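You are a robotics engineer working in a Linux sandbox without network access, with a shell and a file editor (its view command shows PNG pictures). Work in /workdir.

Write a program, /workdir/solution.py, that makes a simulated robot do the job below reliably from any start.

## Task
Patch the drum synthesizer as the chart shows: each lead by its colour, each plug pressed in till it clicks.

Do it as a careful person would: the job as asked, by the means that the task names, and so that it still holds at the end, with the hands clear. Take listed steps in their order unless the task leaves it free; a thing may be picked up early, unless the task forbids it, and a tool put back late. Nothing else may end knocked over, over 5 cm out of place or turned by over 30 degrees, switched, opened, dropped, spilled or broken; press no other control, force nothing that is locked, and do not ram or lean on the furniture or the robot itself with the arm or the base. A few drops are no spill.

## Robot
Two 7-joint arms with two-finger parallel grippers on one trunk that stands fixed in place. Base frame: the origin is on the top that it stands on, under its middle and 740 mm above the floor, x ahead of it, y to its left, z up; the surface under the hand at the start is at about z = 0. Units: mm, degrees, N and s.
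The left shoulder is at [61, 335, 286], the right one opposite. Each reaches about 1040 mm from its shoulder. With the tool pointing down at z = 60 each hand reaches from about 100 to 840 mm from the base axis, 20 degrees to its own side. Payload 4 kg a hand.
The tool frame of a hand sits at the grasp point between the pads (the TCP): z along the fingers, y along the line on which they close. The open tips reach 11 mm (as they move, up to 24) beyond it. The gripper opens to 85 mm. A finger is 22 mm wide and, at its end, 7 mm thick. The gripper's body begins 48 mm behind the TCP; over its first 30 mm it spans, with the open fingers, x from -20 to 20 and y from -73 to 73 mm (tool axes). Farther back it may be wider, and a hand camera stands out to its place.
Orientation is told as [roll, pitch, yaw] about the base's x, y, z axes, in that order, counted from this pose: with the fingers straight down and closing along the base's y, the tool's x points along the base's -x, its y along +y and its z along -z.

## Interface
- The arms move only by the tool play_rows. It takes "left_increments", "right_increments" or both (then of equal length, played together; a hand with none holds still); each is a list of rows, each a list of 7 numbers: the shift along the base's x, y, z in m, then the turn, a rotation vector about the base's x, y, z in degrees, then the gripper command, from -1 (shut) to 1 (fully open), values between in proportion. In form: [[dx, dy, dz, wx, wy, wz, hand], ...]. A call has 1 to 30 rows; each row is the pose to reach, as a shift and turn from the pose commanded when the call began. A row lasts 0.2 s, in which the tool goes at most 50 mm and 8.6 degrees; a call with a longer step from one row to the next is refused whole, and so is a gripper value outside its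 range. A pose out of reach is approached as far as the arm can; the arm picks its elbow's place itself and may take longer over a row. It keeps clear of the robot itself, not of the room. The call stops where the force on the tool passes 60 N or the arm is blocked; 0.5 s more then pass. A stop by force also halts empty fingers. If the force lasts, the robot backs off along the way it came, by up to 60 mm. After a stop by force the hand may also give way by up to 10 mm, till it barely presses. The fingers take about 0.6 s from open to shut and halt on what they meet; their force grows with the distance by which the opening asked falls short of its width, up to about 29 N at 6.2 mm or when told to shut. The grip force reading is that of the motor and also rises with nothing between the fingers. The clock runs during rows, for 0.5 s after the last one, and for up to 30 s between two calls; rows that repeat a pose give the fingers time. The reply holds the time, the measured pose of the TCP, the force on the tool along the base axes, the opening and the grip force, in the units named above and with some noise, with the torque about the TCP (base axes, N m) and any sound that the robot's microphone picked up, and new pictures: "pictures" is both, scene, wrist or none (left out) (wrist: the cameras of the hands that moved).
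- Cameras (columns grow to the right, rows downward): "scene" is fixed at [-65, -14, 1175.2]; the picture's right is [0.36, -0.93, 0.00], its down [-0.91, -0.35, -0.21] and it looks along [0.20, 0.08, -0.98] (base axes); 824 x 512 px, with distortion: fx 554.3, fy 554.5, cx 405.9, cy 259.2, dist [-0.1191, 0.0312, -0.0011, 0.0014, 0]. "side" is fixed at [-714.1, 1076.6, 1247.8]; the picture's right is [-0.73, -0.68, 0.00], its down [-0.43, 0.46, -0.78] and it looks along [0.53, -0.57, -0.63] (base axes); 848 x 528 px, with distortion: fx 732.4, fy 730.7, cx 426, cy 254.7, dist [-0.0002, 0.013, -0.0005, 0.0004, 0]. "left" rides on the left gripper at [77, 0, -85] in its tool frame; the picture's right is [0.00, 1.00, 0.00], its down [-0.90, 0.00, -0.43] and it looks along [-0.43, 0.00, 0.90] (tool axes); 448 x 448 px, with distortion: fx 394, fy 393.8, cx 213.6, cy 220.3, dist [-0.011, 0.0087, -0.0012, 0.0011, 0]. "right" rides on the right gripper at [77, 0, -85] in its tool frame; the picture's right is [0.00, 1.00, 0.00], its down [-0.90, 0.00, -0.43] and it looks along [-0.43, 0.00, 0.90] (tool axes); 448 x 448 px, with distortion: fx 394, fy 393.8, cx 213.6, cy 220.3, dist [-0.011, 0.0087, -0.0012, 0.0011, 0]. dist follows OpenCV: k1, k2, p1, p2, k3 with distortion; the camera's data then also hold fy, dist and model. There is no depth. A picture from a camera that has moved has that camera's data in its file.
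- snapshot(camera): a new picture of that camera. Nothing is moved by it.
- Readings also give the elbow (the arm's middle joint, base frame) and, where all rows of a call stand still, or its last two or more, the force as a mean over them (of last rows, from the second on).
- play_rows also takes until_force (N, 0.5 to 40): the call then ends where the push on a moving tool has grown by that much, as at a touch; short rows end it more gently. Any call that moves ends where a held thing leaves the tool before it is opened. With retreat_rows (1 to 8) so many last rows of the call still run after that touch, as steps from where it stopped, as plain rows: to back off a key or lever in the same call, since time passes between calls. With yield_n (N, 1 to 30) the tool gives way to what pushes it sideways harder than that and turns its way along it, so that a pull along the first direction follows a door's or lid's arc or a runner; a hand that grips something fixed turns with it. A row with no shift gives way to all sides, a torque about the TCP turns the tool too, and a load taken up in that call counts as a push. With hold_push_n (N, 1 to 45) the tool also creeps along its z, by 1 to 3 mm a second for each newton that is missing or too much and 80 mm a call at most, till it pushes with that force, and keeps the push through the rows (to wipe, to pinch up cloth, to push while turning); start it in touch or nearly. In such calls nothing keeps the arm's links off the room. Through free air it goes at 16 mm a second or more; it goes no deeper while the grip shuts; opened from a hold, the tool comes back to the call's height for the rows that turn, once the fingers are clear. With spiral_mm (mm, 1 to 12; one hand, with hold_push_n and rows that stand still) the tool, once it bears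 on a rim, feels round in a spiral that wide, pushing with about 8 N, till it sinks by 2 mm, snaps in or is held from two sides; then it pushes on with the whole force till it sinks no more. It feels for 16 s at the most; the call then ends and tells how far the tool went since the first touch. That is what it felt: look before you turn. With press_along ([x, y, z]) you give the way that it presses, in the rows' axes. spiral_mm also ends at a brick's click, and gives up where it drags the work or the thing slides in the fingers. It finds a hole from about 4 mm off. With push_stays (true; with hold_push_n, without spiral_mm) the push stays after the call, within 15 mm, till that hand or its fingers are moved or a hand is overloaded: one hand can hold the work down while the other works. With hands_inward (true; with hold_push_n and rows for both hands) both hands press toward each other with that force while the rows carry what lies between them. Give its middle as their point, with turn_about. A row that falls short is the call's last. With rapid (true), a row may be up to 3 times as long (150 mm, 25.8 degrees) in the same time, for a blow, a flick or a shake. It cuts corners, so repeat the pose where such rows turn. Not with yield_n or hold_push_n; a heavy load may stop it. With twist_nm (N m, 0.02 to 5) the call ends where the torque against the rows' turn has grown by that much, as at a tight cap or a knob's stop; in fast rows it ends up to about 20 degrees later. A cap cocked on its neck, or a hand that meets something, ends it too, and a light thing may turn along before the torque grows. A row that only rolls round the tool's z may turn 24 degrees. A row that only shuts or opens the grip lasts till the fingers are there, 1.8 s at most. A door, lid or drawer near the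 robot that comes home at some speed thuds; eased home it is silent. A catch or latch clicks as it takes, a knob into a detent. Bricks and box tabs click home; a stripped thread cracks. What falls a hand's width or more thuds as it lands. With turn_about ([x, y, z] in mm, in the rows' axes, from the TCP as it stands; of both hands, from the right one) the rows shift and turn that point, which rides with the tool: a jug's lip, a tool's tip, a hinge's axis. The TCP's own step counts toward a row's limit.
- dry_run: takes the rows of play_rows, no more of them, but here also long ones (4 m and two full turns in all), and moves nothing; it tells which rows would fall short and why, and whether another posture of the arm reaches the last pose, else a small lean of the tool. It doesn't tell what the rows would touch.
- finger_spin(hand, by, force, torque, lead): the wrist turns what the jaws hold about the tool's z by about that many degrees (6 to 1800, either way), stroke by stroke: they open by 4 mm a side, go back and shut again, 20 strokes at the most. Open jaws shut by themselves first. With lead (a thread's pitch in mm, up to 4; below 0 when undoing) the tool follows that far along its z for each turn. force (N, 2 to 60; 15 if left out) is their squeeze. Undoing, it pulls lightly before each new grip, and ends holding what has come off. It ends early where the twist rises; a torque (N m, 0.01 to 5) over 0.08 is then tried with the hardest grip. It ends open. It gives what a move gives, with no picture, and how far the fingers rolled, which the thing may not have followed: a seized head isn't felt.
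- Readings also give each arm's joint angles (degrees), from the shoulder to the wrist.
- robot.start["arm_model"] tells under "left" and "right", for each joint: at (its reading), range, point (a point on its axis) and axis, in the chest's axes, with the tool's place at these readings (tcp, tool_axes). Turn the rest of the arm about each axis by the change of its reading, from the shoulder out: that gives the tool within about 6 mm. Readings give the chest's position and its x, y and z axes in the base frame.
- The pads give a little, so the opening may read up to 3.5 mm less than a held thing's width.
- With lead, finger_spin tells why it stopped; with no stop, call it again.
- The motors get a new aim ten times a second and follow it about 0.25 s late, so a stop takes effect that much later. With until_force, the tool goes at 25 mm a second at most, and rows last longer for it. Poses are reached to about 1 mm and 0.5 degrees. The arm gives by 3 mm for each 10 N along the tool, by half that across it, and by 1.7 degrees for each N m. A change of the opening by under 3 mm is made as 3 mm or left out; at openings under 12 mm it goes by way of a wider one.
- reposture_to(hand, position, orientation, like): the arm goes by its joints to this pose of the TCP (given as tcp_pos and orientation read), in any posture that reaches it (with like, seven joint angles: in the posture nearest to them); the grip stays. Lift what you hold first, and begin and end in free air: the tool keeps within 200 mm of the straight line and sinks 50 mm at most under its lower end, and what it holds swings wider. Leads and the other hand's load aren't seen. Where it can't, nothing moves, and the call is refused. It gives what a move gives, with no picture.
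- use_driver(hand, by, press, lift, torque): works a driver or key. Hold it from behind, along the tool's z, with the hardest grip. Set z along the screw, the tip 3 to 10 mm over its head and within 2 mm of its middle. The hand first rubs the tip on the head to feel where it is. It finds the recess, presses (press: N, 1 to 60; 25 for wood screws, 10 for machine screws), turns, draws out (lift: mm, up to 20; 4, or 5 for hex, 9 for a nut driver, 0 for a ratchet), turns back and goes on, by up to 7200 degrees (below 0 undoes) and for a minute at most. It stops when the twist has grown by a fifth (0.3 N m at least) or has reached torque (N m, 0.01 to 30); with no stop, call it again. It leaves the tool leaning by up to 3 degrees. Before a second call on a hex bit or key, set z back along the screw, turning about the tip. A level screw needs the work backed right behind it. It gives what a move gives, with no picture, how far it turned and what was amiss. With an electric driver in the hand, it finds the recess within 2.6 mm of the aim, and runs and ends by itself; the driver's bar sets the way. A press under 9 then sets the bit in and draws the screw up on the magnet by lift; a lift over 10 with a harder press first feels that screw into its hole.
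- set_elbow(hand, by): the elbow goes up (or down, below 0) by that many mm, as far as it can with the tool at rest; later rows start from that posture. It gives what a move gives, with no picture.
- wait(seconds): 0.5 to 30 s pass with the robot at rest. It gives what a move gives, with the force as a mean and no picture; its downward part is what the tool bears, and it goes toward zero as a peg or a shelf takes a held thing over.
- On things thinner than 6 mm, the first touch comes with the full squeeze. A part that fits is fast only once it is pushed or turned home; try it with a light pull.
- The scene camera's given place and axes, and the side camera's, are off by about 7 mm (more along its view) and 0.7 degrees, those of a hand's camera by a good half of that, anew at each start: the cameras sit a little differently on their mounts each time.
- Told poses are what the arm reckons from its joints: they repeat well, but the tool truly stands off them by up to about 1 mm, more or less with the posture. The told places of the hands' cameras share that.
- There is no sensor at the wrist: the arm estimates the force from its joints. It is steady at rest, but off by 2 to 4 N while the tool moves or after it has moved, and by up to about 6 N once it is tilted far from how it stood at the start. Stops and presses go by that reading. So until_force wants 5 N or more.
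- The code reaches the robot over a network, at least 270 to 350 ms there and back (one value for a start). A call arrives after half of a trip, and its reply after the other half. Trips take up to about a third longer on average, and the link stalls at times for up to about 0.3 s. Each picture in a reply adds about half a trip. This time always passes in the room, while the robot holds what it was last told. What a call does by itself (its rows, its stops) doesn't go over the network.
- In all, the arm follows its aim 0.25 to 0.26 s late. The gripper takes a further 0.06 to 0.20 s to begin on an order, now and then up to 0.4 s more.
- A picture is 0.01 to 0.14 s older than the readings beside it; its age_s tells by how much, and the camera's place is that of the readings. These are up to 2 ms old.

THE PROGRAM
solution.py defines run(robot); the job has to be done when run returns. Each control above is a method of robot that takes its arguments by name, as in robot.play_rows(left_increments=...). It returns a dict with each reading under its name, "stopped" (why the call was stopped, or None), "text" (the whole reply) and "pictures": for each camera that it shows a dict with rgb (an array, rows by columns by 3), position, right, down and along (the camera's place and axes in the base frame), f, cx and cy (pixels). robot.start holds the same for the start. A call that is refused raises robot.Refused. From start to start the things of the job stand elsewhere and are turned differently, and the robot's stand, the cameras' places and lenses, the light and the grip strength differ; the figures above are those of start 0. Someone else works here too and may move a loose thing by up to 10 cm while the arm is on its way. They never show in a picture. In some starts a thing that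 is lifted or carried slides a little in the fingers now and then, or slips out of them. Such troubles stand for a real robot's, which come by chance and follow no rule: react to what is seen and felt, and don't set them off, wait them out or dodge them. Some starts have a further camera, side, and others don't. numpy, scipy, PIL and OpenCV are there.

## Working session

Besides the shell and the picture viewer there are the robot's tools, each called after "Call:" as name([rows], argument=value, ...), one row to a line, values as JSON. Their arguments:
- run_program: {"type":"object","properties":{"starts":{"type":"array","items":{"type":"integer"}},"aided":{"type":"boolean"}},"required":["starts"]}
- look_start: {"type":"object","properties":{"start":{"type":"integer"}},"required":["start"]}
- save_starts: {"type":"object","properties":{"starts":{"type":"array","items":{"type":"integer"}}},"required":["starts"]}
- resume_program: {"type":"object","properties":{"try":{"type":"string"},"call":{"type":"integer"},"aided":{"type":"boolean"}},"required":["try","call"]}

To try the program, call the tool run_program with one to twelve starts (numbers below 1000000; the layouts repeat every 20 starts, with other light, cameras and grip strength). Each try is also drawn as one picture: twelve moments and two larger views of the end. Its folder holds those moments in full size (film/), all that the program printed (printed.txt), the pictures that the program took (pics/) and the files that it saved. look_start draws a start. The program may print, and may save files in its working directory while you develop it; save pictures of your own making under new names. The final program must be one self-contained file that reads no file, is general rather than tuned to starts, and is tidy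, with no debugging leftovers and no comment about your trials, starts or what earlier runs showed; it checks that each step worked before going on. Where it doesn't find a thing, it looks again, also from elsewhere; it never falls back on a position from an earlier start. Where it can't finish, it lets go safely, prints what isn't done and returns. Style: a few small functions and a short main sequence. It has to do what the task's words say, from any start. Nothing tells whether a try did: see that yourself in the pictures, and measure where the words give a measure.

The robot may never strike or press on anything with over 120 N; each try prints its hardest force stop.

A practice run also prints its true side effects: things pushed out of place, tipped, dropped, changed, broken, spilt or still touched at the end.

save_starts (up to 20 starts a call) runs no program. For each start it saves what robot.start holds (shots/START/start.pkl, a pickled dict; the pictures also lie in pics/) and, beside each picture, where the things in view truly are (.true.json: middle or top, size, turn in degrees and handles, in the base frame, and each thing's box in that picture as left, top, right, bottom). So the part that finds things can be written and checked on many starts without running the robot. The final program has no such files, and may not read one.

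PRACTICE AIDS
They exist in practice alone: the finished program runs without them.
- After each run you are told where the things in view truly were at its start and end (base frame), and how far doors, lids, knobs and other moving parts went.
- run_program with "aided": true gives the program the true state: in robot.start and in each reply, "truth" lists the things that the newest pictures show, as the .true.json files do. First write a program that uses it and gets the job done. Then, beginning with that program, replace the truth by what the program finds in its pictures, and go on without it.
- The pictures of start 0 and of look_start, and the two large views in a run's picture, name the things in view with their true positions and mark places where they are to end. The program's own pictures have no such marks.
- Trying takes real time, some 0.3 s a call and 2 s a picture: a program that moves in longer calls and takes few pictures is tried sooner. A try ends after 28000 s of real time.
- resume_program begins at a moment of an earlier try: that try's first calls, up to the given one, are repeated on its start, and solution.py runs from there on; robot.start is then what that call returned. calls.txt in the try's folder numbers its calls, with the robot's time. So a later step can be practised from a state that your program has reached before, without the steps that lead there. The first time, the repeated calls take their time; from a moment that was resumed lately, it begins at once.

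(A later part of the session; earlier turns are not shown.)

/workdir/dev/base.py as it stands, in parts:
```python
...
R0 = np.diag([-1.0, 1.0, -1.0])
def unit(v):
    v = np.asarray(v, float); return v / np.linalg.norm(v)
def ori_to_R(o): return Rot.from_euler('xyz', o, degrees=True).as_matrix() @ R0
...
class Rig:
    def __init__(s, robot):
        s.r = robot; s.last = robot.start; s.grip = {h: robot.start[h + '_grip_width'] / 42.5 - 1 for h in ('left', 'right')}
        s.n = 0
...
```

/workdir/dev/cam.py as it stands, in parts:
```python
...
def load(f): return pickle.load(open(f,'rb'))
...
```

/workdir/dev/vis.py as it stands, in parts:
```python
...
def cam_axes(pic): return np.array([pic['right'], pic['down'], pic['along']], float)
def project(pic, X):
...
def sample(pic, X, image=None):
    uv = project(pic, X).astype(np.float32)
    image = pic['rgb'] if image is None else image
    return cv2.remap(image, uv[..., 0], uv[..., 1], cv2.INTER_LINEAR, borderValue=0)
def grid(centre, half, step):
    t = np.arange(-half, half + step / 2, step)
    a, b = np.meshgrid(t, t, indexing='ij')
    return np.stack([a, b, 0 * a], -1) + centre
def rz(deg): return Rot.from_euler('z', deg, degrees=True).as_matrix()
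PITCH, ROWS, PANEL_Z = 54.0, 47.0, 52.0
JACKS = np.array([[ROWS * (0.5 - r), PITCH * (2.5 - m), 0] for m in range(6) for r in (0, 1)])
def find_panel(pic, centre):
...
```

View /workdir/w/a.png

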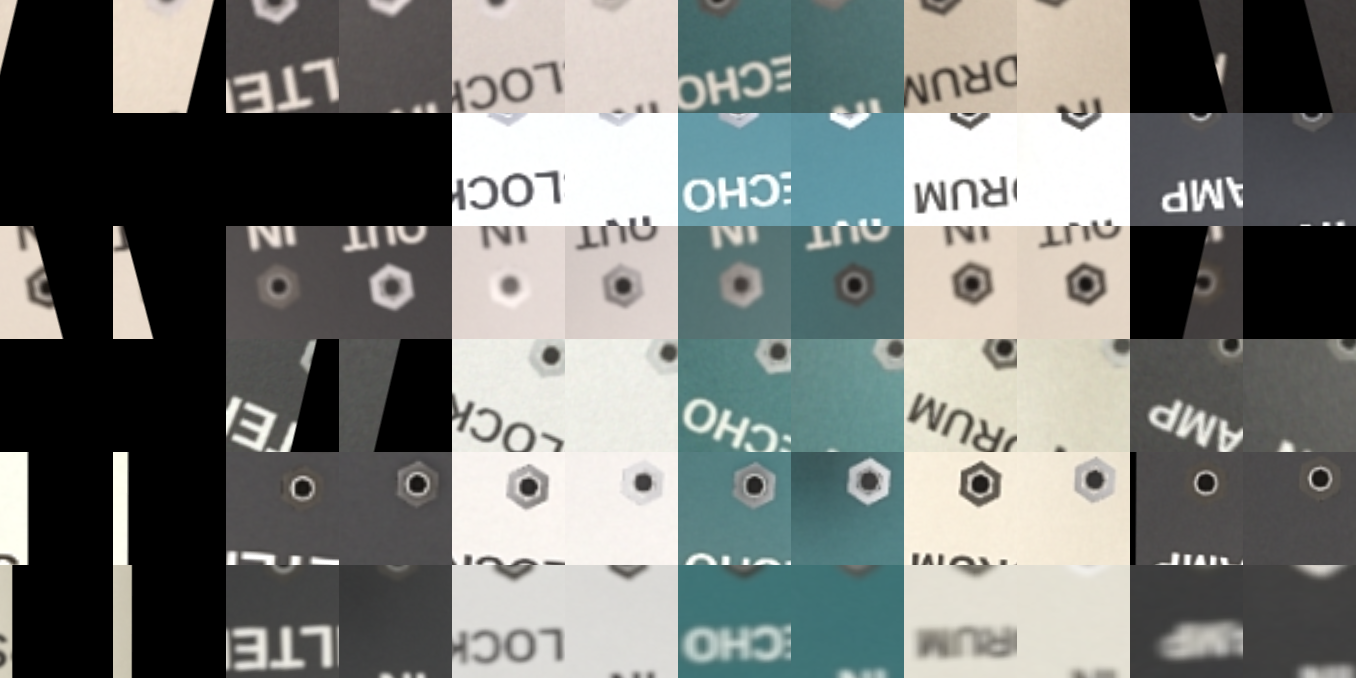

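```bash
cd /workdir; cat >> dev/vis.py <<'EOF'
from scipy.optimize import least_squares
from scipy import ndimage
def find_holes(pic, centre):
    """Pixels and strengths of dark discs with a brighter ring all round, near the panel."""
    G = grid(centre, 180, 0.5)
    seen = sample(pic, G, np.full(pic['rgb'].shape[:2], 255, np.uint8))
    L = np.log(sample(pic, G, pic['rgb'].mean(2).astype(np.float32)) + 15)
    L = cv2.GaussianBlur(L, (0, 0), 0.8)
    def ring(r): return np.array([ndimage.shift(L, (r * np.cos(a), r * np.sin(a)), order=1) for a in np.arange(8) * np.pi / 4])
    outer, inner = ring(5.4), ring(2.2)
    strength = np.where(cv2.erode(seen, np.ones((21, 21))) == 255, outer.min(0) - np.maximum(L, inner.mean(0)), 0)
    smooth = cv2.GaussianBlur(outer.mean(0) - inner.mean(0), (0, 0), 1.0)
    out = []
    for i, j in np.argwhere((strength > 0.06) & (strength == cv2.dilate(strength, np.ones((11, 11))))):
        a, b = np.unravel_index(smooth[i - 2:i + 3, j - 2:j + 3].argmax(), (5, 5))
        a, b = a + i - 2, b + j - 2
        vertex = lambda v: np.clip(0.5 * (v[2] - v[0]) / max(2 * v[1] - v[0] - v[2], 1e-6), -1, 1)
        out.append([*(G[a, b] + [0.5 * vertex(smooth[a - 1:a + 2, b]), 0.5 * vertex(smooth[a, b - 1:b + 2]), 0]), strength[i, j]])
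    return np.reshape(out, (-1, 4))
def match_jacks(holes, centre, yaw, shift=30, turn=5):
    """Pairs (jack, hole) of the placing of the jack pattern that most holes agree with."""
    best = (0, [])
    for a in yaw + np.arange(-turn, turn + 0.1, 0.7):
        off = (holes[None, :, :2] - (centre + JACKS @ rz(a).T)[:, None, :2])
        j, h = np.nonzero(np.linalg.norm(off, axis=2) < shift)
        o = off[j, h]
        vote = np.maximum(0, 1 - ((o[:, None] - o[None]) ** 2).sum(2) / 3.5 ** 2) * (0.3 + np.minimum(holes[h, 3], 0.5))
        if len(o) and vote.sum(1).max() > best[0]:
            k = vote.sum(1).argmax()
            best = (vote[k].sum(), list(zip(j[vote[k] > 0], h[vote[k] > 0])))
    return best[1]
EOF
cat > dev/t1.py <<'EOF'
exec(open('/workdir/dev/base.py').read()); exec(open('/workdir/dev/vis.py').read())
np.set_printoptions(precision=2,suppress=True,linewidth=150)
def fix(p,v):
    A=cam_axes(p); q=dict(p); q['position']=p['position']+v[:3]@A
    q['right'],q['down'],q['along']=Rot.from_rotvec(v[3:],degrees=True).as_matrix()@A
    return q
import time
for s in [0,5,22,44,66,110,131,159]:
    sc,c,yaw=find_panel(pickle.load(open(f'runs/006_start{s}/R0.pkl','rb'))[0],[220,60])
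    c=c+rz(yaw)@[-10,0,0]
    obs=[]
    for n in 'R0 R1 R2 R3 R4 R5 L1 L2 L3 L4'.split():
        p=pickle.load(open(f'runs/006_start{s}/{n}.pkl','rb'))[0]
        H=find_holes(p,c); m=match_jacks(H,c,yaw)
        obs.append((n,p,[a for a,b in m],project(p,H[[b for a,b in m],:3]),len(H)))
    def res(v,split=False):
        J=JACKS*[v[4]/ROWS,v[5]/PITCH,1]@rz(v[3]).T+v[:3]
        r=[(project(fix(p,v[6:12] if n[0]=='R' else v[12:18]),J[j])-uv).ravel() for n,p,j,uv,_ in obs]
        return r if split else np.concatenate(r+[v[6:]/np.array([4,4,4,.4,.4,.4]*2)])
    f=least_squares(res,np.r_[c,yaw,ROWS,PITCH,np.zeros(12)],loss='soft_l1')
    print(s,f.x[:6],'R',f.x[6:12],'L',f.x[12:])
    print('   ',[(len(o[2]),o[4],round(float(np.sqrt((r**2).mean())),1)) for o,r in zip(obs,res(f.x,True))])
    pickle.dump(f.x,open(f'runs/006_start{s}/ba.pkl','wb'))
EOF
time python3 dev/t1.py
```

```text
0 [204.37  42.67  48.76  11.75  47.34  53.36] R [ 2.35 -1.6  10.07 -0.22  0.04  0.48] L [-0.79 -0.59 -3.5  -0.3  -0.54  0.53]
    [(12, 41, 0.3), (9, 45, 0.1), (8, 34, 0.8), (7, 35, 0.2), (8, 38, 0.2), (10, 43, 0.3), (6, 41, 1.1), (6, 57, 0.4), (7, 56, 0.7), (6, 43, 0.8)]
5 [184.53 158.87  49.9    4.59  47.72  53.7 ] R [ 1.54  0.73 -1.38  0.44  0.14  0.04] L [-2.34 -1.33  5.42  0.34  0.12 -0.09]
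    [(10, 42, 0.2), (9, 42, 0.2), (8, 34, 0.5), (6, 50, 0.1), (8, 39, 0.1), (9, 48, 0.1), (9, 35, 0.6), (10, 29, 0.2), (10, 36, 0.5), (7, 26, 0.2)]
22 [207.95 165.93  50.11  -8.5   48.27  54.3 ] R [-1.62 -3.25  3.49  0.49 -0.13 -0.22] L [-3.64  2.54  2.98 -0.03  0.43 -1.08]
    [(10, 24, 0.4), (9, 34, 0.4), (8, 29, 0.8), (10, 37, 0.5), (8, 34, 0.4), (10, 38, 0.4), (9, 51, 1.1), (10, 50, 0.3), (10, 68, 0.3), (6, 39, 0.8)]
44 [232.5   10.86  51.39   8.4   49.08  55.23] R [ -2.    -1.83 -12.24  -0.13  -0.1    0.44] L [ 2.16  2.27  0.45  0.77 -0.04  0.47]
    [(12, 36, 0.6), (9, 37, 0.3), (8, 31, 0.6), (10, 42, 0.3), (8, 32, 0.5), (10, 38, 0.5), (9, 43, 1.8), (9, 44, 0.5), (10, 46, 0.7), (7, 39, 0.4)]
66 [222.74 180.58  50.87   1.5   48.44  54.53] R [ 1.44  2.06 -1.52  0.29 -0.4  -0.22] L [ 2.61  2.42 -0.45 -0.07  0.08  0.08]
    [(8, 20, 0.4), (9, 35, 0.3), (8, 28, 0.2), (9, 33, 0.3), (8, 31, 0.5), (10, 34, 0.2), (9, 42, 0.7), (10, 53, 0.1), (10, 54, 0.2), (8, 31, 0.4)]
110 [230.77  50.17  49.29 -23.19  47.56  53.53] R [-2.08 -2.64 -0.12  0.5   0.21 -0.15] L [ 3.99 -2.9   5.05  0.03  0.05 -0.12]
    [(12, 90, 0.3), (10, 65, 0.3), (8, 45, 0.6), (8, 66, 0.3), (9, 72, 0.3), (9, 63, 0.4), (8, 48, 0.9), (10, 69, 0.3), (11, 60, 0.8), (7, 43, 0.3)]
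131 [235.15  47.94  49.78  -3.91  47.25  53.24] R [-3.47 -2.01 -3.51 -0.12 -0.32  0.35] L [-1.76 -5.38  4.8   0.04 -0.09  0.41]
    [(10, 38, 0.2), (6, 39, 0.5), (6, 27, 1.0), (7, 37, 0.4), (6, 37, 0.5), (6, 36, 0.5), (9, 54, 0.7), (10, 46, 0.3), (10, 53, 0.5), (7, 39, 0.4)]
159 [215.33 102.02  50.99  -9.32  48.76  54.86] R [ 0.23  0.29 -2.86 -0.32 -0.02  0.11] L [ -3.13  -4.03 -10.01  -0.18   0.17   0.4 ]
    [(12, 36, 0.5), (9, 39, 0.2), (8, 30, 0.6), (10, 33, 0.2), (9, 43, 0.3), (9, 39, 0.1), (10, 47, 0.7), (10, 53, 0.2), (11, 51, 0.3), (7, 33, 0.3)]
real	0m16.763s
user	0m15.552s
sys	0m1.524s
```

```bash
cd /workdir; cat > dev/t2.py <<'EOF'
exec(open('/workdir/dev/base.py').read()); exec(open('/workdir/dev/vis.py').read())
np.set_printoptions(precision=2,suppress=True,linewidth=150)
def fix(p,v):
    A=cam_axes(p); q=dict(p); q['position']=p['position']+v[:3]@A
    q['right'],q['down'],q['along']=Rot.from_rotvec(v[3:],degrees=True).as_matrix()@A
    return q
S=[0,5,22,44,66,110,131,159];D={};x0=[]
for s in S:
    b=pickle.load(open(f'runs/006_start{s}/ba.pkl','rb')); c=b[:3];yaw=b[3]
    D[s]=[]; x0+=[c[0],c[1],yaw,*b[6:]]
    for n in 'R0 R1 R2 R3 R4 R5 L1 L2 L3 L4'.split():
        p=pickle.load(open(f'runs/006_start{s}/{n}.pkl','rb'))[0]
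        H=find_holes(p,c); m=match_jacks(H,c,yaw,15,2)
        D[s].append((n,p,[a for a,b in m],project(p,H[[b for a,b in m],:3])))
def res1(s,g,v):
    J=JACKS*[g[1]/ROWS,g[2]/PITCH,1]@rz(v[2]).T+[v[0],v[1],g[0]]
    return [(project(fix(p,v[3:9] if n[0]=='R' else v[9:15]),J[j])-uv) for n,p,j,uv in D[s]]
def res(x):
    return np.concatenate([np.concatenate([r.ravel() for r in res1(s,x[:3],x[3+15*k:18+15*k])]+[x[6+15*k:18+15*k]/np.array([4,4,8,.4,.4,.4]*2)*.5]) for k,s in enumerate(S)])
f=least_squares(res,np.r_[50,48,54,x0],loss='soft_l1')
print(f.x[:3])
for k,s in enumerate(S):
    v=f.x[3+15*k:18+15*k]; print(s,v); print('    ',np.array([r.mean(0) for r in res1(s,f.x[:3],v)]).round(1).tolist())
    pickle.dump(v,open(f'runs/006_start{s}/ba2.pkl','wb'))
    ff=least_squares(lambda x: np.concatenate([r.ravel() for r in res1(s,[x[0],48,54],x[1:])]),np.r_[50,v],loss='soft_l1'); print('    free z',ff.x[0])
ims=[]
for s in S:
  v=pickle.load(open(f'runs/006_start{s}/ba2.pkl','rb'))
  for n,h,w in (('R0','right',v[3:9]),('lleft','left',v[9:15])):
    p,l=pickle.load(open(f'runs/006_start{s}/{n}.pkl','rb')); p=fix(p,w)
    R=ori_to_R(l[h+'_orientation']); t=np.array(l[h+'_tcp_pos'])
    a,b=np.meshgrid(np.arange(-5,25,.25),np.arange(35,55,.25),indexing='ij')
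    ims.append(np.hstack([sample(p,np.stack([11+0*a,sg*b,25-a-5],-1)@R.T+t) for sg in (-1,1)]))
o=np.vstack([np.hstack(ims[0::2]),np.hstack(ims[1::2])])[:,:,::-1].copy()
for y in (-5+11+5,): 
    for k in (0,120): o[k+int((20-11+5)/.25),::4]=(0,0,255)
o[::4,30::80]=(0,0,255)
cv2.imwrite('w/a.png',o)
EOF
time python3 dev/t2.py
```

```text
[50.04 48.04 54.05]
0 [204.14  43.08  11.8    2.68  -0.54   6.06  -0.26   0.15   0.39  -1.23   1.19  -7.39  -0.46  -0.65   0.47]
     [[0.0, -0.0], [-0.7, 0.3], [0.9, -1.5], [-0.3, -0.6], [1.1, 0.4], [-1.1, 0.7], [1.0, 1.0], [-0.1, -0.8], [0.1, -0.7], [-1.4, 0.4]]
    free z 48.819573012875935
5 [184.39 158.99   4.61   1.24   1.17  -2.98   0.4    0.07   0.04  -2.54  -1.01   4.03   0.32   0.07  -0.04]
     [[0.0, 0.1], [-0.4, 0.4], [-0.0, -0.5], [0.1, -0.4], [0.4, 0.0], [-0.1, 0.3], [1.0, 0.2], [0.0, -0.1], [-0.3, -0.4], [-0.6, 0.4]]
    free z 49.8938157718149
22 [208.06 165.85  -8.58  -1.46  -3.73   4.63   0.56  -0.09  -0.28  -3.34   2.45   3.93  -0.04   0.51  -1.16]
     [[0.2, 0.4], [0.0, 0.2], [-1.1, -0.3], [0.4, 0.0], [-0.3, -0.5], [0.5, 0.1], [0.1, -1.5], [-0.1, 0.6], [-0.3, -0.1], [0.4, 0.6]]
    free z 49.949832836306335
44 [232.66  10.54   8.44  -2.49  -3.29  -5.88  -0.07  -0.26   0.44   2.14   1.1    5.43   0.8   -0.06   0.45]
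     [[-0.0, -0.0], [0.7, -0.3], [0.3, 0.6], [-0.3, 0.6], [-1.3, 0.2], [0.3, -1.1], [-3.6, -0.2], [0.1, 1.0], [0.2, 0.5], [2.1, -1.7]]
    free z 51.27612712107331
66 [222.92 180.4    1.5    2.05   1.47   1.13   0.28  -0.27  -0.17   2.99   1.41   2.     0.02   0.18   0.05]
     [[0.1, -0.0], [0.4, -0.0], [0.0, 0.4], [-0.0, 0.2], [-1.2, -0.0], [0.2, -0.4], [-1.1, -0.3], [0.0, 0.7], [0.1, -0.2], [0.9, -0.3]]
    free z 50.8371873585889
110 [230.64  50.45 -23.19  -1.87  -2.15  -3.15   0.53   0.27  -0.15   3.9   -2.35   2.54   0.02   0.02  -0.09]
     [[0.1, 0.1], [-0.6, -0.1], [-0.4, -0.8], [0.2, -0.2], [0.7, 0.1], [0.1, 0.9], [1.5, 0.3], [0.0, -0.3], [-0.3, -0.7], [-0.8, 1.2]]
    free z 49.36448740463789
131 [234.98  48.09  -3.95  -3.45  -1.23  -8.12  -0.15  -0.29   0.31  -1.75  -4.47   1.44  -0.09  -0.09   0.44]
     [[-0.0, 0.0], [-0.5, 0.0], [0.4, -0.9], [-0.2, -0.2], [1.2, 0.3], [-0.5, 0.6], [1.5, 0.9], [0.1, -0.8], [-0.4, -0.3], [-1.9, 0.4]]
    free z 48.99216461920438
159 [215.53 101.74  -9.34   0.4   -0.82   1.38  -0.27   0.     0.13  -2.38  -5.07  -6.15  -0.09   0.34   0.35]
     [[0.1, -0.1], [0.2, -0.3], [0.7, 0.5], [-0.2, 0.7], [-0.9, -0.1], [0.1, -0.5], [-1.3, 0.0], [-0.1, 0.7], [0.3, 0.0], [1.3, -1.3]]
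    free z 50.899151829517436
real	0m18.347s
user	0m17.957s
sys	0m1.415s
```

View /workdir/w/a.png

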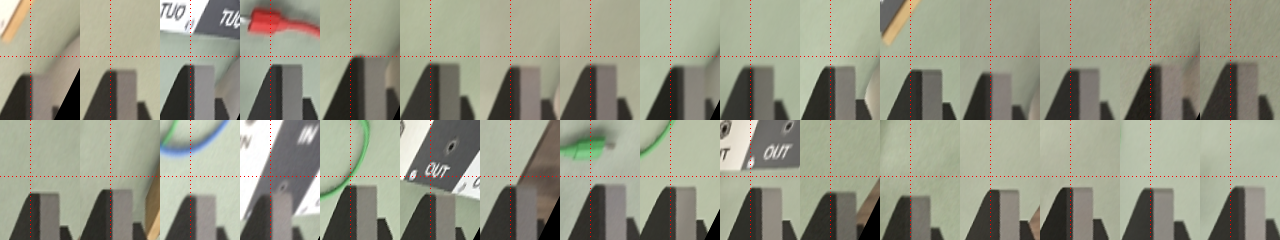

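```bash
cd /workdir; python3 - <<'EOF'
s=open('dev/t2.py').read()
a=s.index('f=least_squares(res,'); b=s.index('ims=[]')
s=s[:a]+'''
for k,s in enumerate(S):
    v=np.array(x0[15*k:15*k+15])
    fun=lambda x: np.concatenate([r.ravel() for r in res1(s,[x[0],48*x[1],54*x[1]],x[2:])]+[x[5:]/np.array([4,4,8,.4,.4,.4]*2)*.3])
    ff=least_squares(fun,np.r_[50,1,v],loss='soft_l1',f_scale=.5); print(s,'z %.2f scale %.4f z/scale %.2f'%(ff.x[0],ff.x[1],ff.x[0]/ff.x[1]),ff.x[5:],round(ff.cost,1))
    pickle.dump(ff.x[2:],open(f'runs/006_start{s}/ba2.pkl','wb')); pickle.dump(ff.x,open(f'runs/006_start{s}/ba3.pkl','wb'))
'''+s[b:]
open('dev/t2.py','w').write(s)
EOF
python3 dev/t2.py
```

```text
0 z 49.36 scale 0.9861 z/scale 50.05 [ 2.29 -1.34 10.1  -0.24  0.03  0.59 -1.47  0.22 -3.64 -0.39 -0.7   0.5 ] 18.4
5 z 49.93 scale 0.9944 z/scale 50.22 [ 1.58  0.81 -1.37  0.43  0.14  0.07 -2.31 -1.56  5.5   0.4   0.13 -0.07] 7.6
22 z 50.08 scale 1.0052 z/scale 49.82 [-1.65 -3.65  3.66  0.58 -0.13 -0.3  -3.35  2.69  3.05 -0.06  0.52 -1.16] 19.3
44 z 51.65 scale 1.0219 z/scale 50.54 [ -2.02  -1.84 -12.24  -0.11  -0.1    0.44   2.18   1.96   0.38   0.86  -0.07   0.46] 23.9
66 z 50.92 scale 1.0100 z/scale 50.41 [ 1.4   1.91 -1.62  0.34 -0.4  -0.26  2.78  2.56 -0.55 -0.1   0.11  0.07] 8.7
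110 z 49.06 scale 0.9919 z/scale 49.46 [-2.03 -2.86 -0.09  0.54  0.21 -0.11  4.12 -2.75  5.16 -0.02  0.09 -0.09] 15.2
131 z 49.01 scale 0.9873 z/scale 49.64 [-3.58 -2.22 -3.87 -0.11 -0.38  0.48 -1.9  -5.58  5.14  0.01 -0.11  0.56] 20.1
159 z 50.99 scale 1.0165 z/scale 50.17 [  0.24   0.4   -3.    -0.34  -0.01   0.14  -3.08  -3.92 -10.19  -0.2    0.17   0.44] 11.1
```

View /workdir/w/a.png

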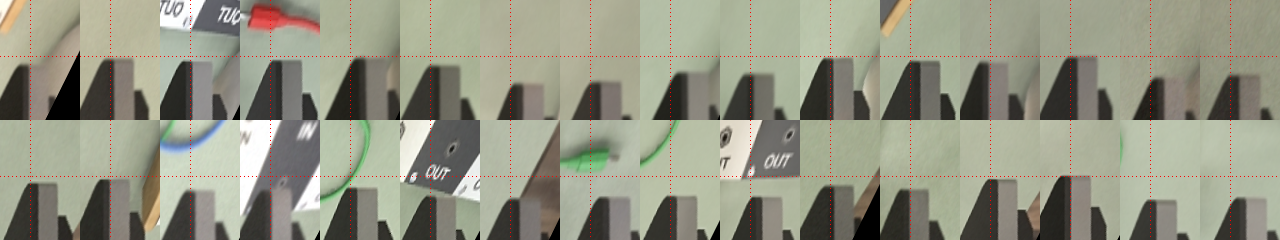

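```bash
cd /workdir; python3 - <<'EOF'
s=open('dev/t2.py').read()
s=s.replace("Rot.from_rotvec(v[3:],degrees=True).as_matrix()@A","Rot.from_rotvec(v[3:6],degrees=True).as_matrix()@A\n    q['f']=p['f']*(1+v[6]/100);q['fy']=p['fy']*(1+v[6]/100);q['cx']=p['cx']+v[7];q['cy']=p['cy']+v[8]")
s=s.replace("v[3:9]","v[3:12]").replace("v[9:15]","v[12:21]")
s=s.replace("v=np.array(x0[15*k:15*k+15])","v=np.array(x0[15*k:15*k+15]); v=np.r_[v[:9],0,0,0,v[9:],0,0,0]")
s=s.replace("[4,4,8,.4,.4,.4]*2","[4,4,8,.4,.4,.4,2,3,3]*2")
s=s.replace("ff.x[5:],round","'\\n',ff.x[5:].reshape(2,-1),round")
open('dev/t2.py','w').write(s)
EOF
python3 dev/t2.py; cat runs/006_start44/pics/000_right.json
```

```text
0 z 49.04 scale 0.9830 z/scale 49.89 
 [[  2.21  -1.49   8.01  -0.19   0.09   0.53   1.35  -0.58   0.41]
 [ -1.93  -1.59 -12.85   0.26  -0.57   0.4    4.38  -1.61   1.78]] 16.2
5 z 49.85 scale 0.9935 z/scale 50.18 
 [[ 1.68  0.6  -0.84  0.01  0.16  0.05  0.02  0.08 -3.17]
 [-2.19 -1.72  2.81  0.79  0.07 -0.09  1.24  0.64  2.62]] 6.8
22 z 50.10 scale 1.0055 z/scale 49.82 
 [[-1.48 -3.77  1.99  0.15  0.3  -0.34  0.81 -2.81 -3.24]
 [-3.28  3.87  5.52  0.13  0.36 -1.17 -1.31  1.32  3.4 ]] 16.2
44 z 52.15 scale 1.0243 z/scale 50.92 
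 [[-1.31 -1.87 -9.29 -0.5  -0.29  0.46 -1.48  2.51 -3.06]
 [ 1.86  2.03  4.61  0.    0.28  0.47 -2.02 -2.95 -6.41]] 21.3
66 z 51.02 scale 1.0114 z/scale 50.44 
 [[ 1.01  2.09 -2.78  0.36 -0.03 -0.24  0.29 -3.33  0.36]
 [ 2.76  3.05  1.8  -0.32  0.18  0.08 -1.22 -0.49 -0.84]] 7.7
110 z 48.83 scale 0.9906 z/scale 49.29 
 [[-2.13 -2.83 -1.86  0.52  0.31 -0.08  0.95 -0.92  0.1 ]
 [ 4.22 -2.59  2.26  0.66  0.01 -0.07  1.33  0.73  5.34]] 13.5
131 z 48.59 scale 0.9848 z/scale 49.33 
 [[-3.63 -2.31 -5.08  0.1  -0.43  0.42  0.84  0.34  1.75]
 [-1.8  -7.08 -2.32  0.7  -0.19  0.5   3.78  0.69  2.67]] 19.0
159 z 51.33 scale 1.0176 z/scale 50.45 
 [[-0.47  0.44 -0.42 -0.36  0.16  0.08 -1.32 -2.38 -0.27]
 [-3.33 -3.93 -7.7  -0.72  0.28  0.39 -1.17 -1.15 -3.87]] 8.6
{"position": [339.5, -468.5, 380.5], "right": [-0.0008, 1.0, -0.0006], "down": [0.9019, 0.0011, 0.4321], "along": [0.4321, -0.0002, -0.9019], "f": 394.0, "cx": 213.6, "cy": 220.3, "fy": 393.8, "dist": [-0.011, 0.0087, -0.0012, 0.0011, 0], "model": "radial", "age_s": 0.027}
```

View /workdir/w/a.png

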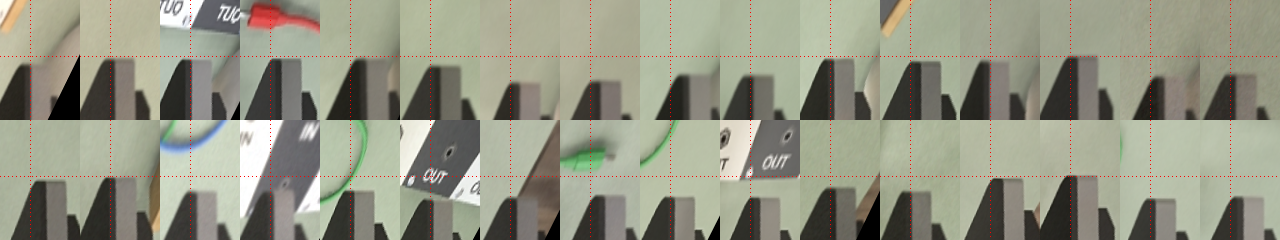

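```bash
cd /workdir; cat > dev/t3.py <<'EOF'
exec(open('/workdir/dev/base.py').read()); exec(open('/workdir/dev/vis.py').read())
np.set_printoptions(precision=2,suppress=True,linewidth=150)
S=[0,5,22,44,66,110,131,159]
def fix(p,v):
    A=cam_axes(p); q=dict(p); q['position']=p['position']+v[:3]@A
    q['right'],q['down'],q['along']=Rot.from_rotvec(v[3:6],degrees=True).as_matrix()@A
    return q
def in_tool(p,l,h):
    R=ori_to_R(l[h+'_orientation']); t=np.array(l[h+'_tcp_pos']); q=dict(p)
    q['position']=(p['position']-t)@R
    q['right'],q['down'],q['along']=cam_axes(p)@R
    return q
def outline(w,g):
    y=w/2+g[0]; P=[];D=[]
    for s in (-1,1):
        for a,b,n in (((6,y,g[1]),(-6,y,g[1]),10),((g[2],y,4),(g[2],y,-14),10),((10,y+1.5,g[3]),(10,y+4.5,g[3]),4)):
            a,b=np.array(a)*[1,s,1],np.array(b)*[1,s,1]
            P+=list(np.linspace(a,b,n)); D+=[unit(b-a)*s*(-1 if n==4 else 1)]*n
    return np.array(P),np.array(D)
def edges(cam,img,P,D,reach):
    uv=project(cam,P); t=project(cam,P+D)-uv; n=t[:,::-1]*[1,-1]/np.linalg.norm(t,axis=1,keepdims=True)
    s=np.arange(-reach,reach+.1,.25); X=(uv[:,None]+s[None,:,None]*n[:,None]).astype(np.float32)
    prof=ndimage.gaussian_filter1d(cv2.remap(img,X[...,0],X[...,1],cv2.INTER_LINEAR,borderMode=cv2.BORDER_REPLICATE),4,axis=1,order=1)
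    k=prof.argmax(1)
    return uv+s[k,None]*n,n
G0=[0,11,-11,9.8]; E={}; tiles=[];TC=[]
for s in S:
  for h,names in (('right','R0 R1 R2 R3 R4 R5'),('left','chart lleft lright L1 L2 L3')):
    L=[pickle.load(open(f'runs/006_start{s}/{n}.pkl','rb')) for n in names.split()]
    img=np.max([p['rgb'].mean(2) for p,l in L[:3]],0).astype(np.float32)
    cams=[in_tool(p,l,h) for p,l in L]; cam=cams[0]; TC.append([np.r_[c['position'],c['along']] for c in cams])
    w=L[0][1][h+'_grip_width']; P,D=outline(w,G0); v=np.zeros(6)
    for reach in (30,10,5):
        uv,n=edges(fix(cam,v),img,P,D,reach)
        f=least_squares(lambda v: np.r_[((project(fix(cam,v),P)-uv)*n).sum(1),v/[4,4,8,.4,.4,.4]*.5],v,loss='soft_l1',f_scale=.5); v=f.x
    print(s,h,w,v,round(f.cost,1))
    E[s,h]=(cam,w,uv,n,v)
    o=cv2.cvtColor(img.astype(np.uint8),cv2.COLOR_GRAY2BGR)
    for u in project(fix(cam,v),P): o[int(u[1]+.5)%448,int(u[0]+.5)%448]=(0,0,255)
    tiles.append(o[260:420])
print(np.mean(TC,(0,1)),np.std(TC,(0,1)),np.mean(TC,1).std(0))
cv2.imwrite('w/a.png',np.vstack([np.hstack(tiles[k:k+3]) for k in (0,3,6)]))
D={};x0=[]
for s in S:
    b=pickle.load(open(f'runs/006_start{s}/ba.pkl','rb')); c=b[:3];yaw=b[3]
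    D[s]=[]; x0+=[c[0],c[1],yaw,*E[s,'right'][4],*E[s,'left'][4]]
    for n in 'R0 R1 R2 R3 R4 R5 L1 L2 L3 L4'.split():
        p=pickle.load(open(f'runs/006_start{s}/{n}.pkl','rb'))[0]
        H=find_holes(p,c); m=match_jacks(H,c,yaw,15,2)
        D[s].append((n,p,[a for a,b in m],project(p,H[[b for a,b in m],:3])))
def res(x):
    out=[]
    for k,s in enumerate(S):
        v=x[7+15*k:22+15*k]; J=JACKS*[x[1]/ROWS,x[2]/PITCH,1]@rz(v[2]).T+[v[0],v[1],x[0]]
        out+=[.3*(project(fix(p,v[3:9] if n[0]=='R' else v[9:15]),J[j])-uv).ravel() for n,p,j,uv in D[s]]
        for h,u in (('right',v[3:9]),('left',v[9:15])):
            cam,w,uv,n,_=E[s,h]; out+=[((project(fix(cam,u),outline(w,x[3:7])[0])-uv)*n).sum(1),u/[4,4,8,.4,.4,.4]*.3]
    return np.concatenate(out)
f=least_squares(res,np.r_[50,48,54,G0,x0],loss='soft_l1',f_scale=.5,max_nfev=25); print(f.x[:7]); print(f.x[7:].reshape(8,15)[:,3:])
EOF
time python3 dev/t3.py
```

```text
0 right 85.1 [ -3.81  13.46 -10.62  -6.88  -0.34   4.92] 41.6
0 left 85.1 [46.01  4.03 20.57 -0.15 23.9   0.07] 66.4
5 right 85.2 [ -1.9    1.82 -13.59   0.14  -1.67   0.05] 44.8
5 left 85.2 [-31.11   3.22   7.68  -0.14 -14.69   6.61] 59.9
22 right 85.3 [ -0.81  -5.19 -13.03   0.45  -0.23   0.15] 36.0
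22 left 85.3 [  2.14  -6.34 -10.18  -0.3   -0.02  -0.34] 34.1
44 right 85.2 [ 1.94  1.01 12.42  0.07  0.97  5.67] 51.6
44 left 85.2 [ -1.19   6.58 -28.55  -2.54  -1.01   1.82] 35.6
66 right 85.3 [54.55  6.89 31.84  0.29 28.48 -6.49] 67.1
66 left 85.3 [  4.78  -4.21 -23.93   0.18   0.28  -2.64] 31.9
110 right 85.3 [30.06 -3.18 17.92  3.68 13.08  1.08] 53.2
110 left 85.3 [49.52  2.2  20.58 -0.44 25.08 -1.36] 58.9
131 right 85.3 [ 0.03 -0.74 -0.14 -0.1   0.47  7.59] 39.8
131 left 85.3 [ 10.17 -10.59  -2.65   0.25   1.51  -5.35] 33.0
159 right 85.1 [ 2.17 -2.97 -8.03  0.74  0.45  0.05] 38.7
159 left 85.1 [ 0.72 -3.86 -1.34  2.01 -0.36  5.21] 34.7
[ 76.84   0.05 -84.23  -0.43   0.     0.9 ] [0.68 0.71 0.46 0.   0.   0.  ] [0.34 0.3  0.41 0.   0.   0.  ]
[ 52.67  49.29  54.81  11.18  32.92 -35.63   5.17]
[[-10.35   2.46  -9.07  -0.15  -2.27   4.94   2.35   7.92  -4.24  -1.59   0.84   4.64]
 [  3.49   2.82 -17.39   0.59   0.2    0.08   2.46   4.2   -2.83  -0.34   0.73   1.75]
 [  2.01  -7.14 -14.95   1.9    0.5   -0.68  15.94 -13.71  -9.76   4.44   4.49  -1.63]
 [  1.21   8.68  10.68  -2.76   0.27   5.86  -3.66  -5.97 -30.15   3.44  -1.46   2.22]
 [  9.29   4.32   0.52   0.01   2.    -1.73  10.59 -12.9  -27.61   4.56   1.85  -2.69]
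 [ 13.68   6.8    5.67  -1.53   3.     3.95  11.97   3.17  -5.71  -0.92   4.34   3.6 ]
 [ -0.8    3.26  -2.14  -0.98  -0.14   7.19  11.1  -12.85  -5.47   1.92   1.05  -4.61]
 [ -0.37   0.23 -10.5    0.02  -0.38   0.47  10.03   7.03  -6.42  -2.64   2.72   4.1 ]]
real	0m32.948s
user	0m33.889s
sys	0m1.649s
```

View /workdir/w/a.png

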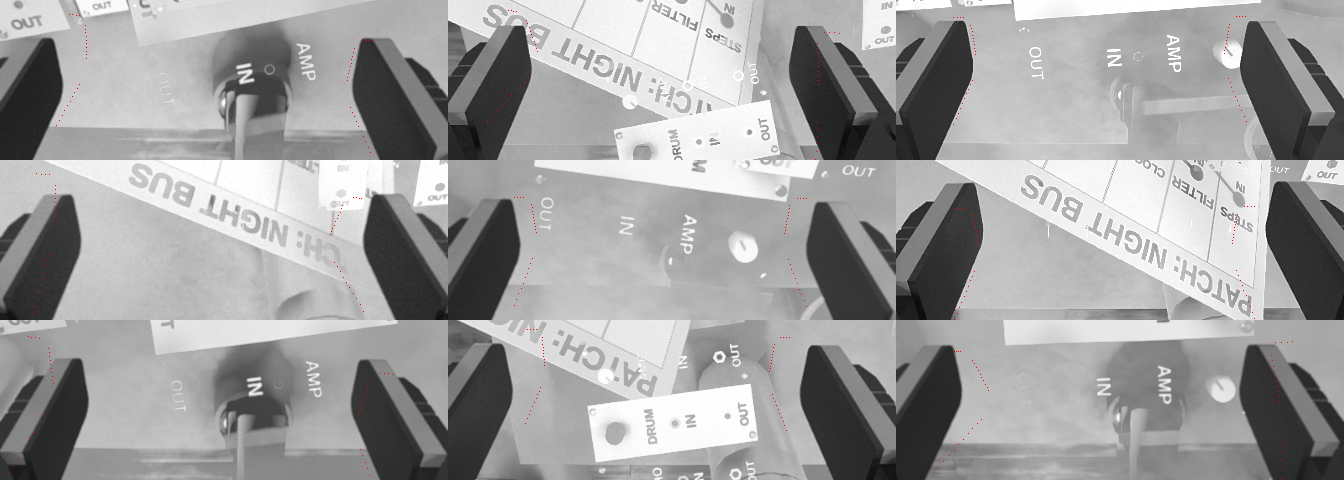

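```bash
cd /workdir && ls -la . dev runs
```

```text
.:
total 48
drwxr-xr-x  8 agent agent 4096 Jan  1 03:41 .
drwxr-xr-x 22 root  root  4096 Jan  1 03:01 ..
drwxr-xr-x  2 agent agent 4096 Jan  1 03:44 dev
drwxr-xr-x  2 agent agent 4096 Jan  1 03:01 pics
drwxr-xr-x 14 agent agent 4096 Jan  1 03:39 runs
drwxr-xr-x 22 agent agent 4096 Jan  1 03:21 shots
-rw-r--r--  1 agent agent 8608 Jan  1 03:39 solution.py
drwxr-xr-x  3 agent agent 4096 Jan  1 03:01 start0
drwxr-xr-x  2 agent agent 4096 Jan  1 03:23 w

dev:
total 64
drwxr-xr-x 2 agent agent 4096 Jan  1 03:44 .
drwxr-xr-x 8 agent agent 4096 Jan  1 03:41 ..
-rw-r--r-- 1 agent agent 2372 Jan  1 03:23 base.py
-rw-r--r-- 1 agent agent  986 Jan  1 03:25 cam.py
-rw-r--r-- 1 agent agent 1081 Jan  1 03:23 e1.py
-rw-r--r-- 1 agent agent  866 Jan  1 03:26 e2.py
-rw-r--r-- 1 agent agent 1465 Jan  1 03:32 e3.py
-rw-r--r-- 1 agent agent 1731 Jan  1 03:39 e4.py
-rw-r--r-- 1 agent agent 1151 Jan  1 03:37 k1.py
-rw-r--r-- 1 agent agent 1853 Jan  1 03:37 kin.py
-rw-r--r-- 1 agent agent  784 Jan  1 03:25 mont.py
-rw-r--r-- 1 agent agent 1322 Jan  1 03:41 t1.py
-rw-r--r-- 1 agent agent 2420 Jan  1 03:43 t2.py
-rw-r--r-- 1 agent agent 3382 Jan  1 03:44 t3.py
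-rw-r--r-- 1 agent agent 4607 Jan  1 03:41 vis.py

runs:
total 56
drwxr-xr-x 14 agent agent 4096 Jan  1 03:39 .
drwxr-xr-x  8 agent agent 4096 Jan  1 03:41 ..
drwxr-xr-x  3 agent agent 4096 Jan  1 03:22 002_start5
drwxr-xr-x  4 agent agent 4096 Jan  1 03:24 003_start0
drwxr-xr-x  4 agent agent 4096 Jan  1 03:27 004_start1
drwxr-xr-x  4 agent agent 4096 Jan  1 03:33 005_start1
drwxr-xr-x  4 agent agent 4096 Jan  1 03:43 006_start0
drwxr-xr-x  4 agent agent 4096 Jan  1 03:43 006_start110
drwxr-xr-x  4 agent agent 4096 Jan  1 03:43 006_start131
drwxr-xr-x  4 agent agent 4096 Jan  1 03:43 006_start159
drwxr-xr-x  4 agent agent 4096 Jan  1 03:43 006_start22
drwxr-xr-x  4 agent agent 4096 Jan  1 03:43 006_start44
drwxr-xr-x  4 agent agent 4096 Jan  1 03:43 006_start5
drwxr-xr-x  4 agent agent 4096 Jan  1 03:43 006_start66
```

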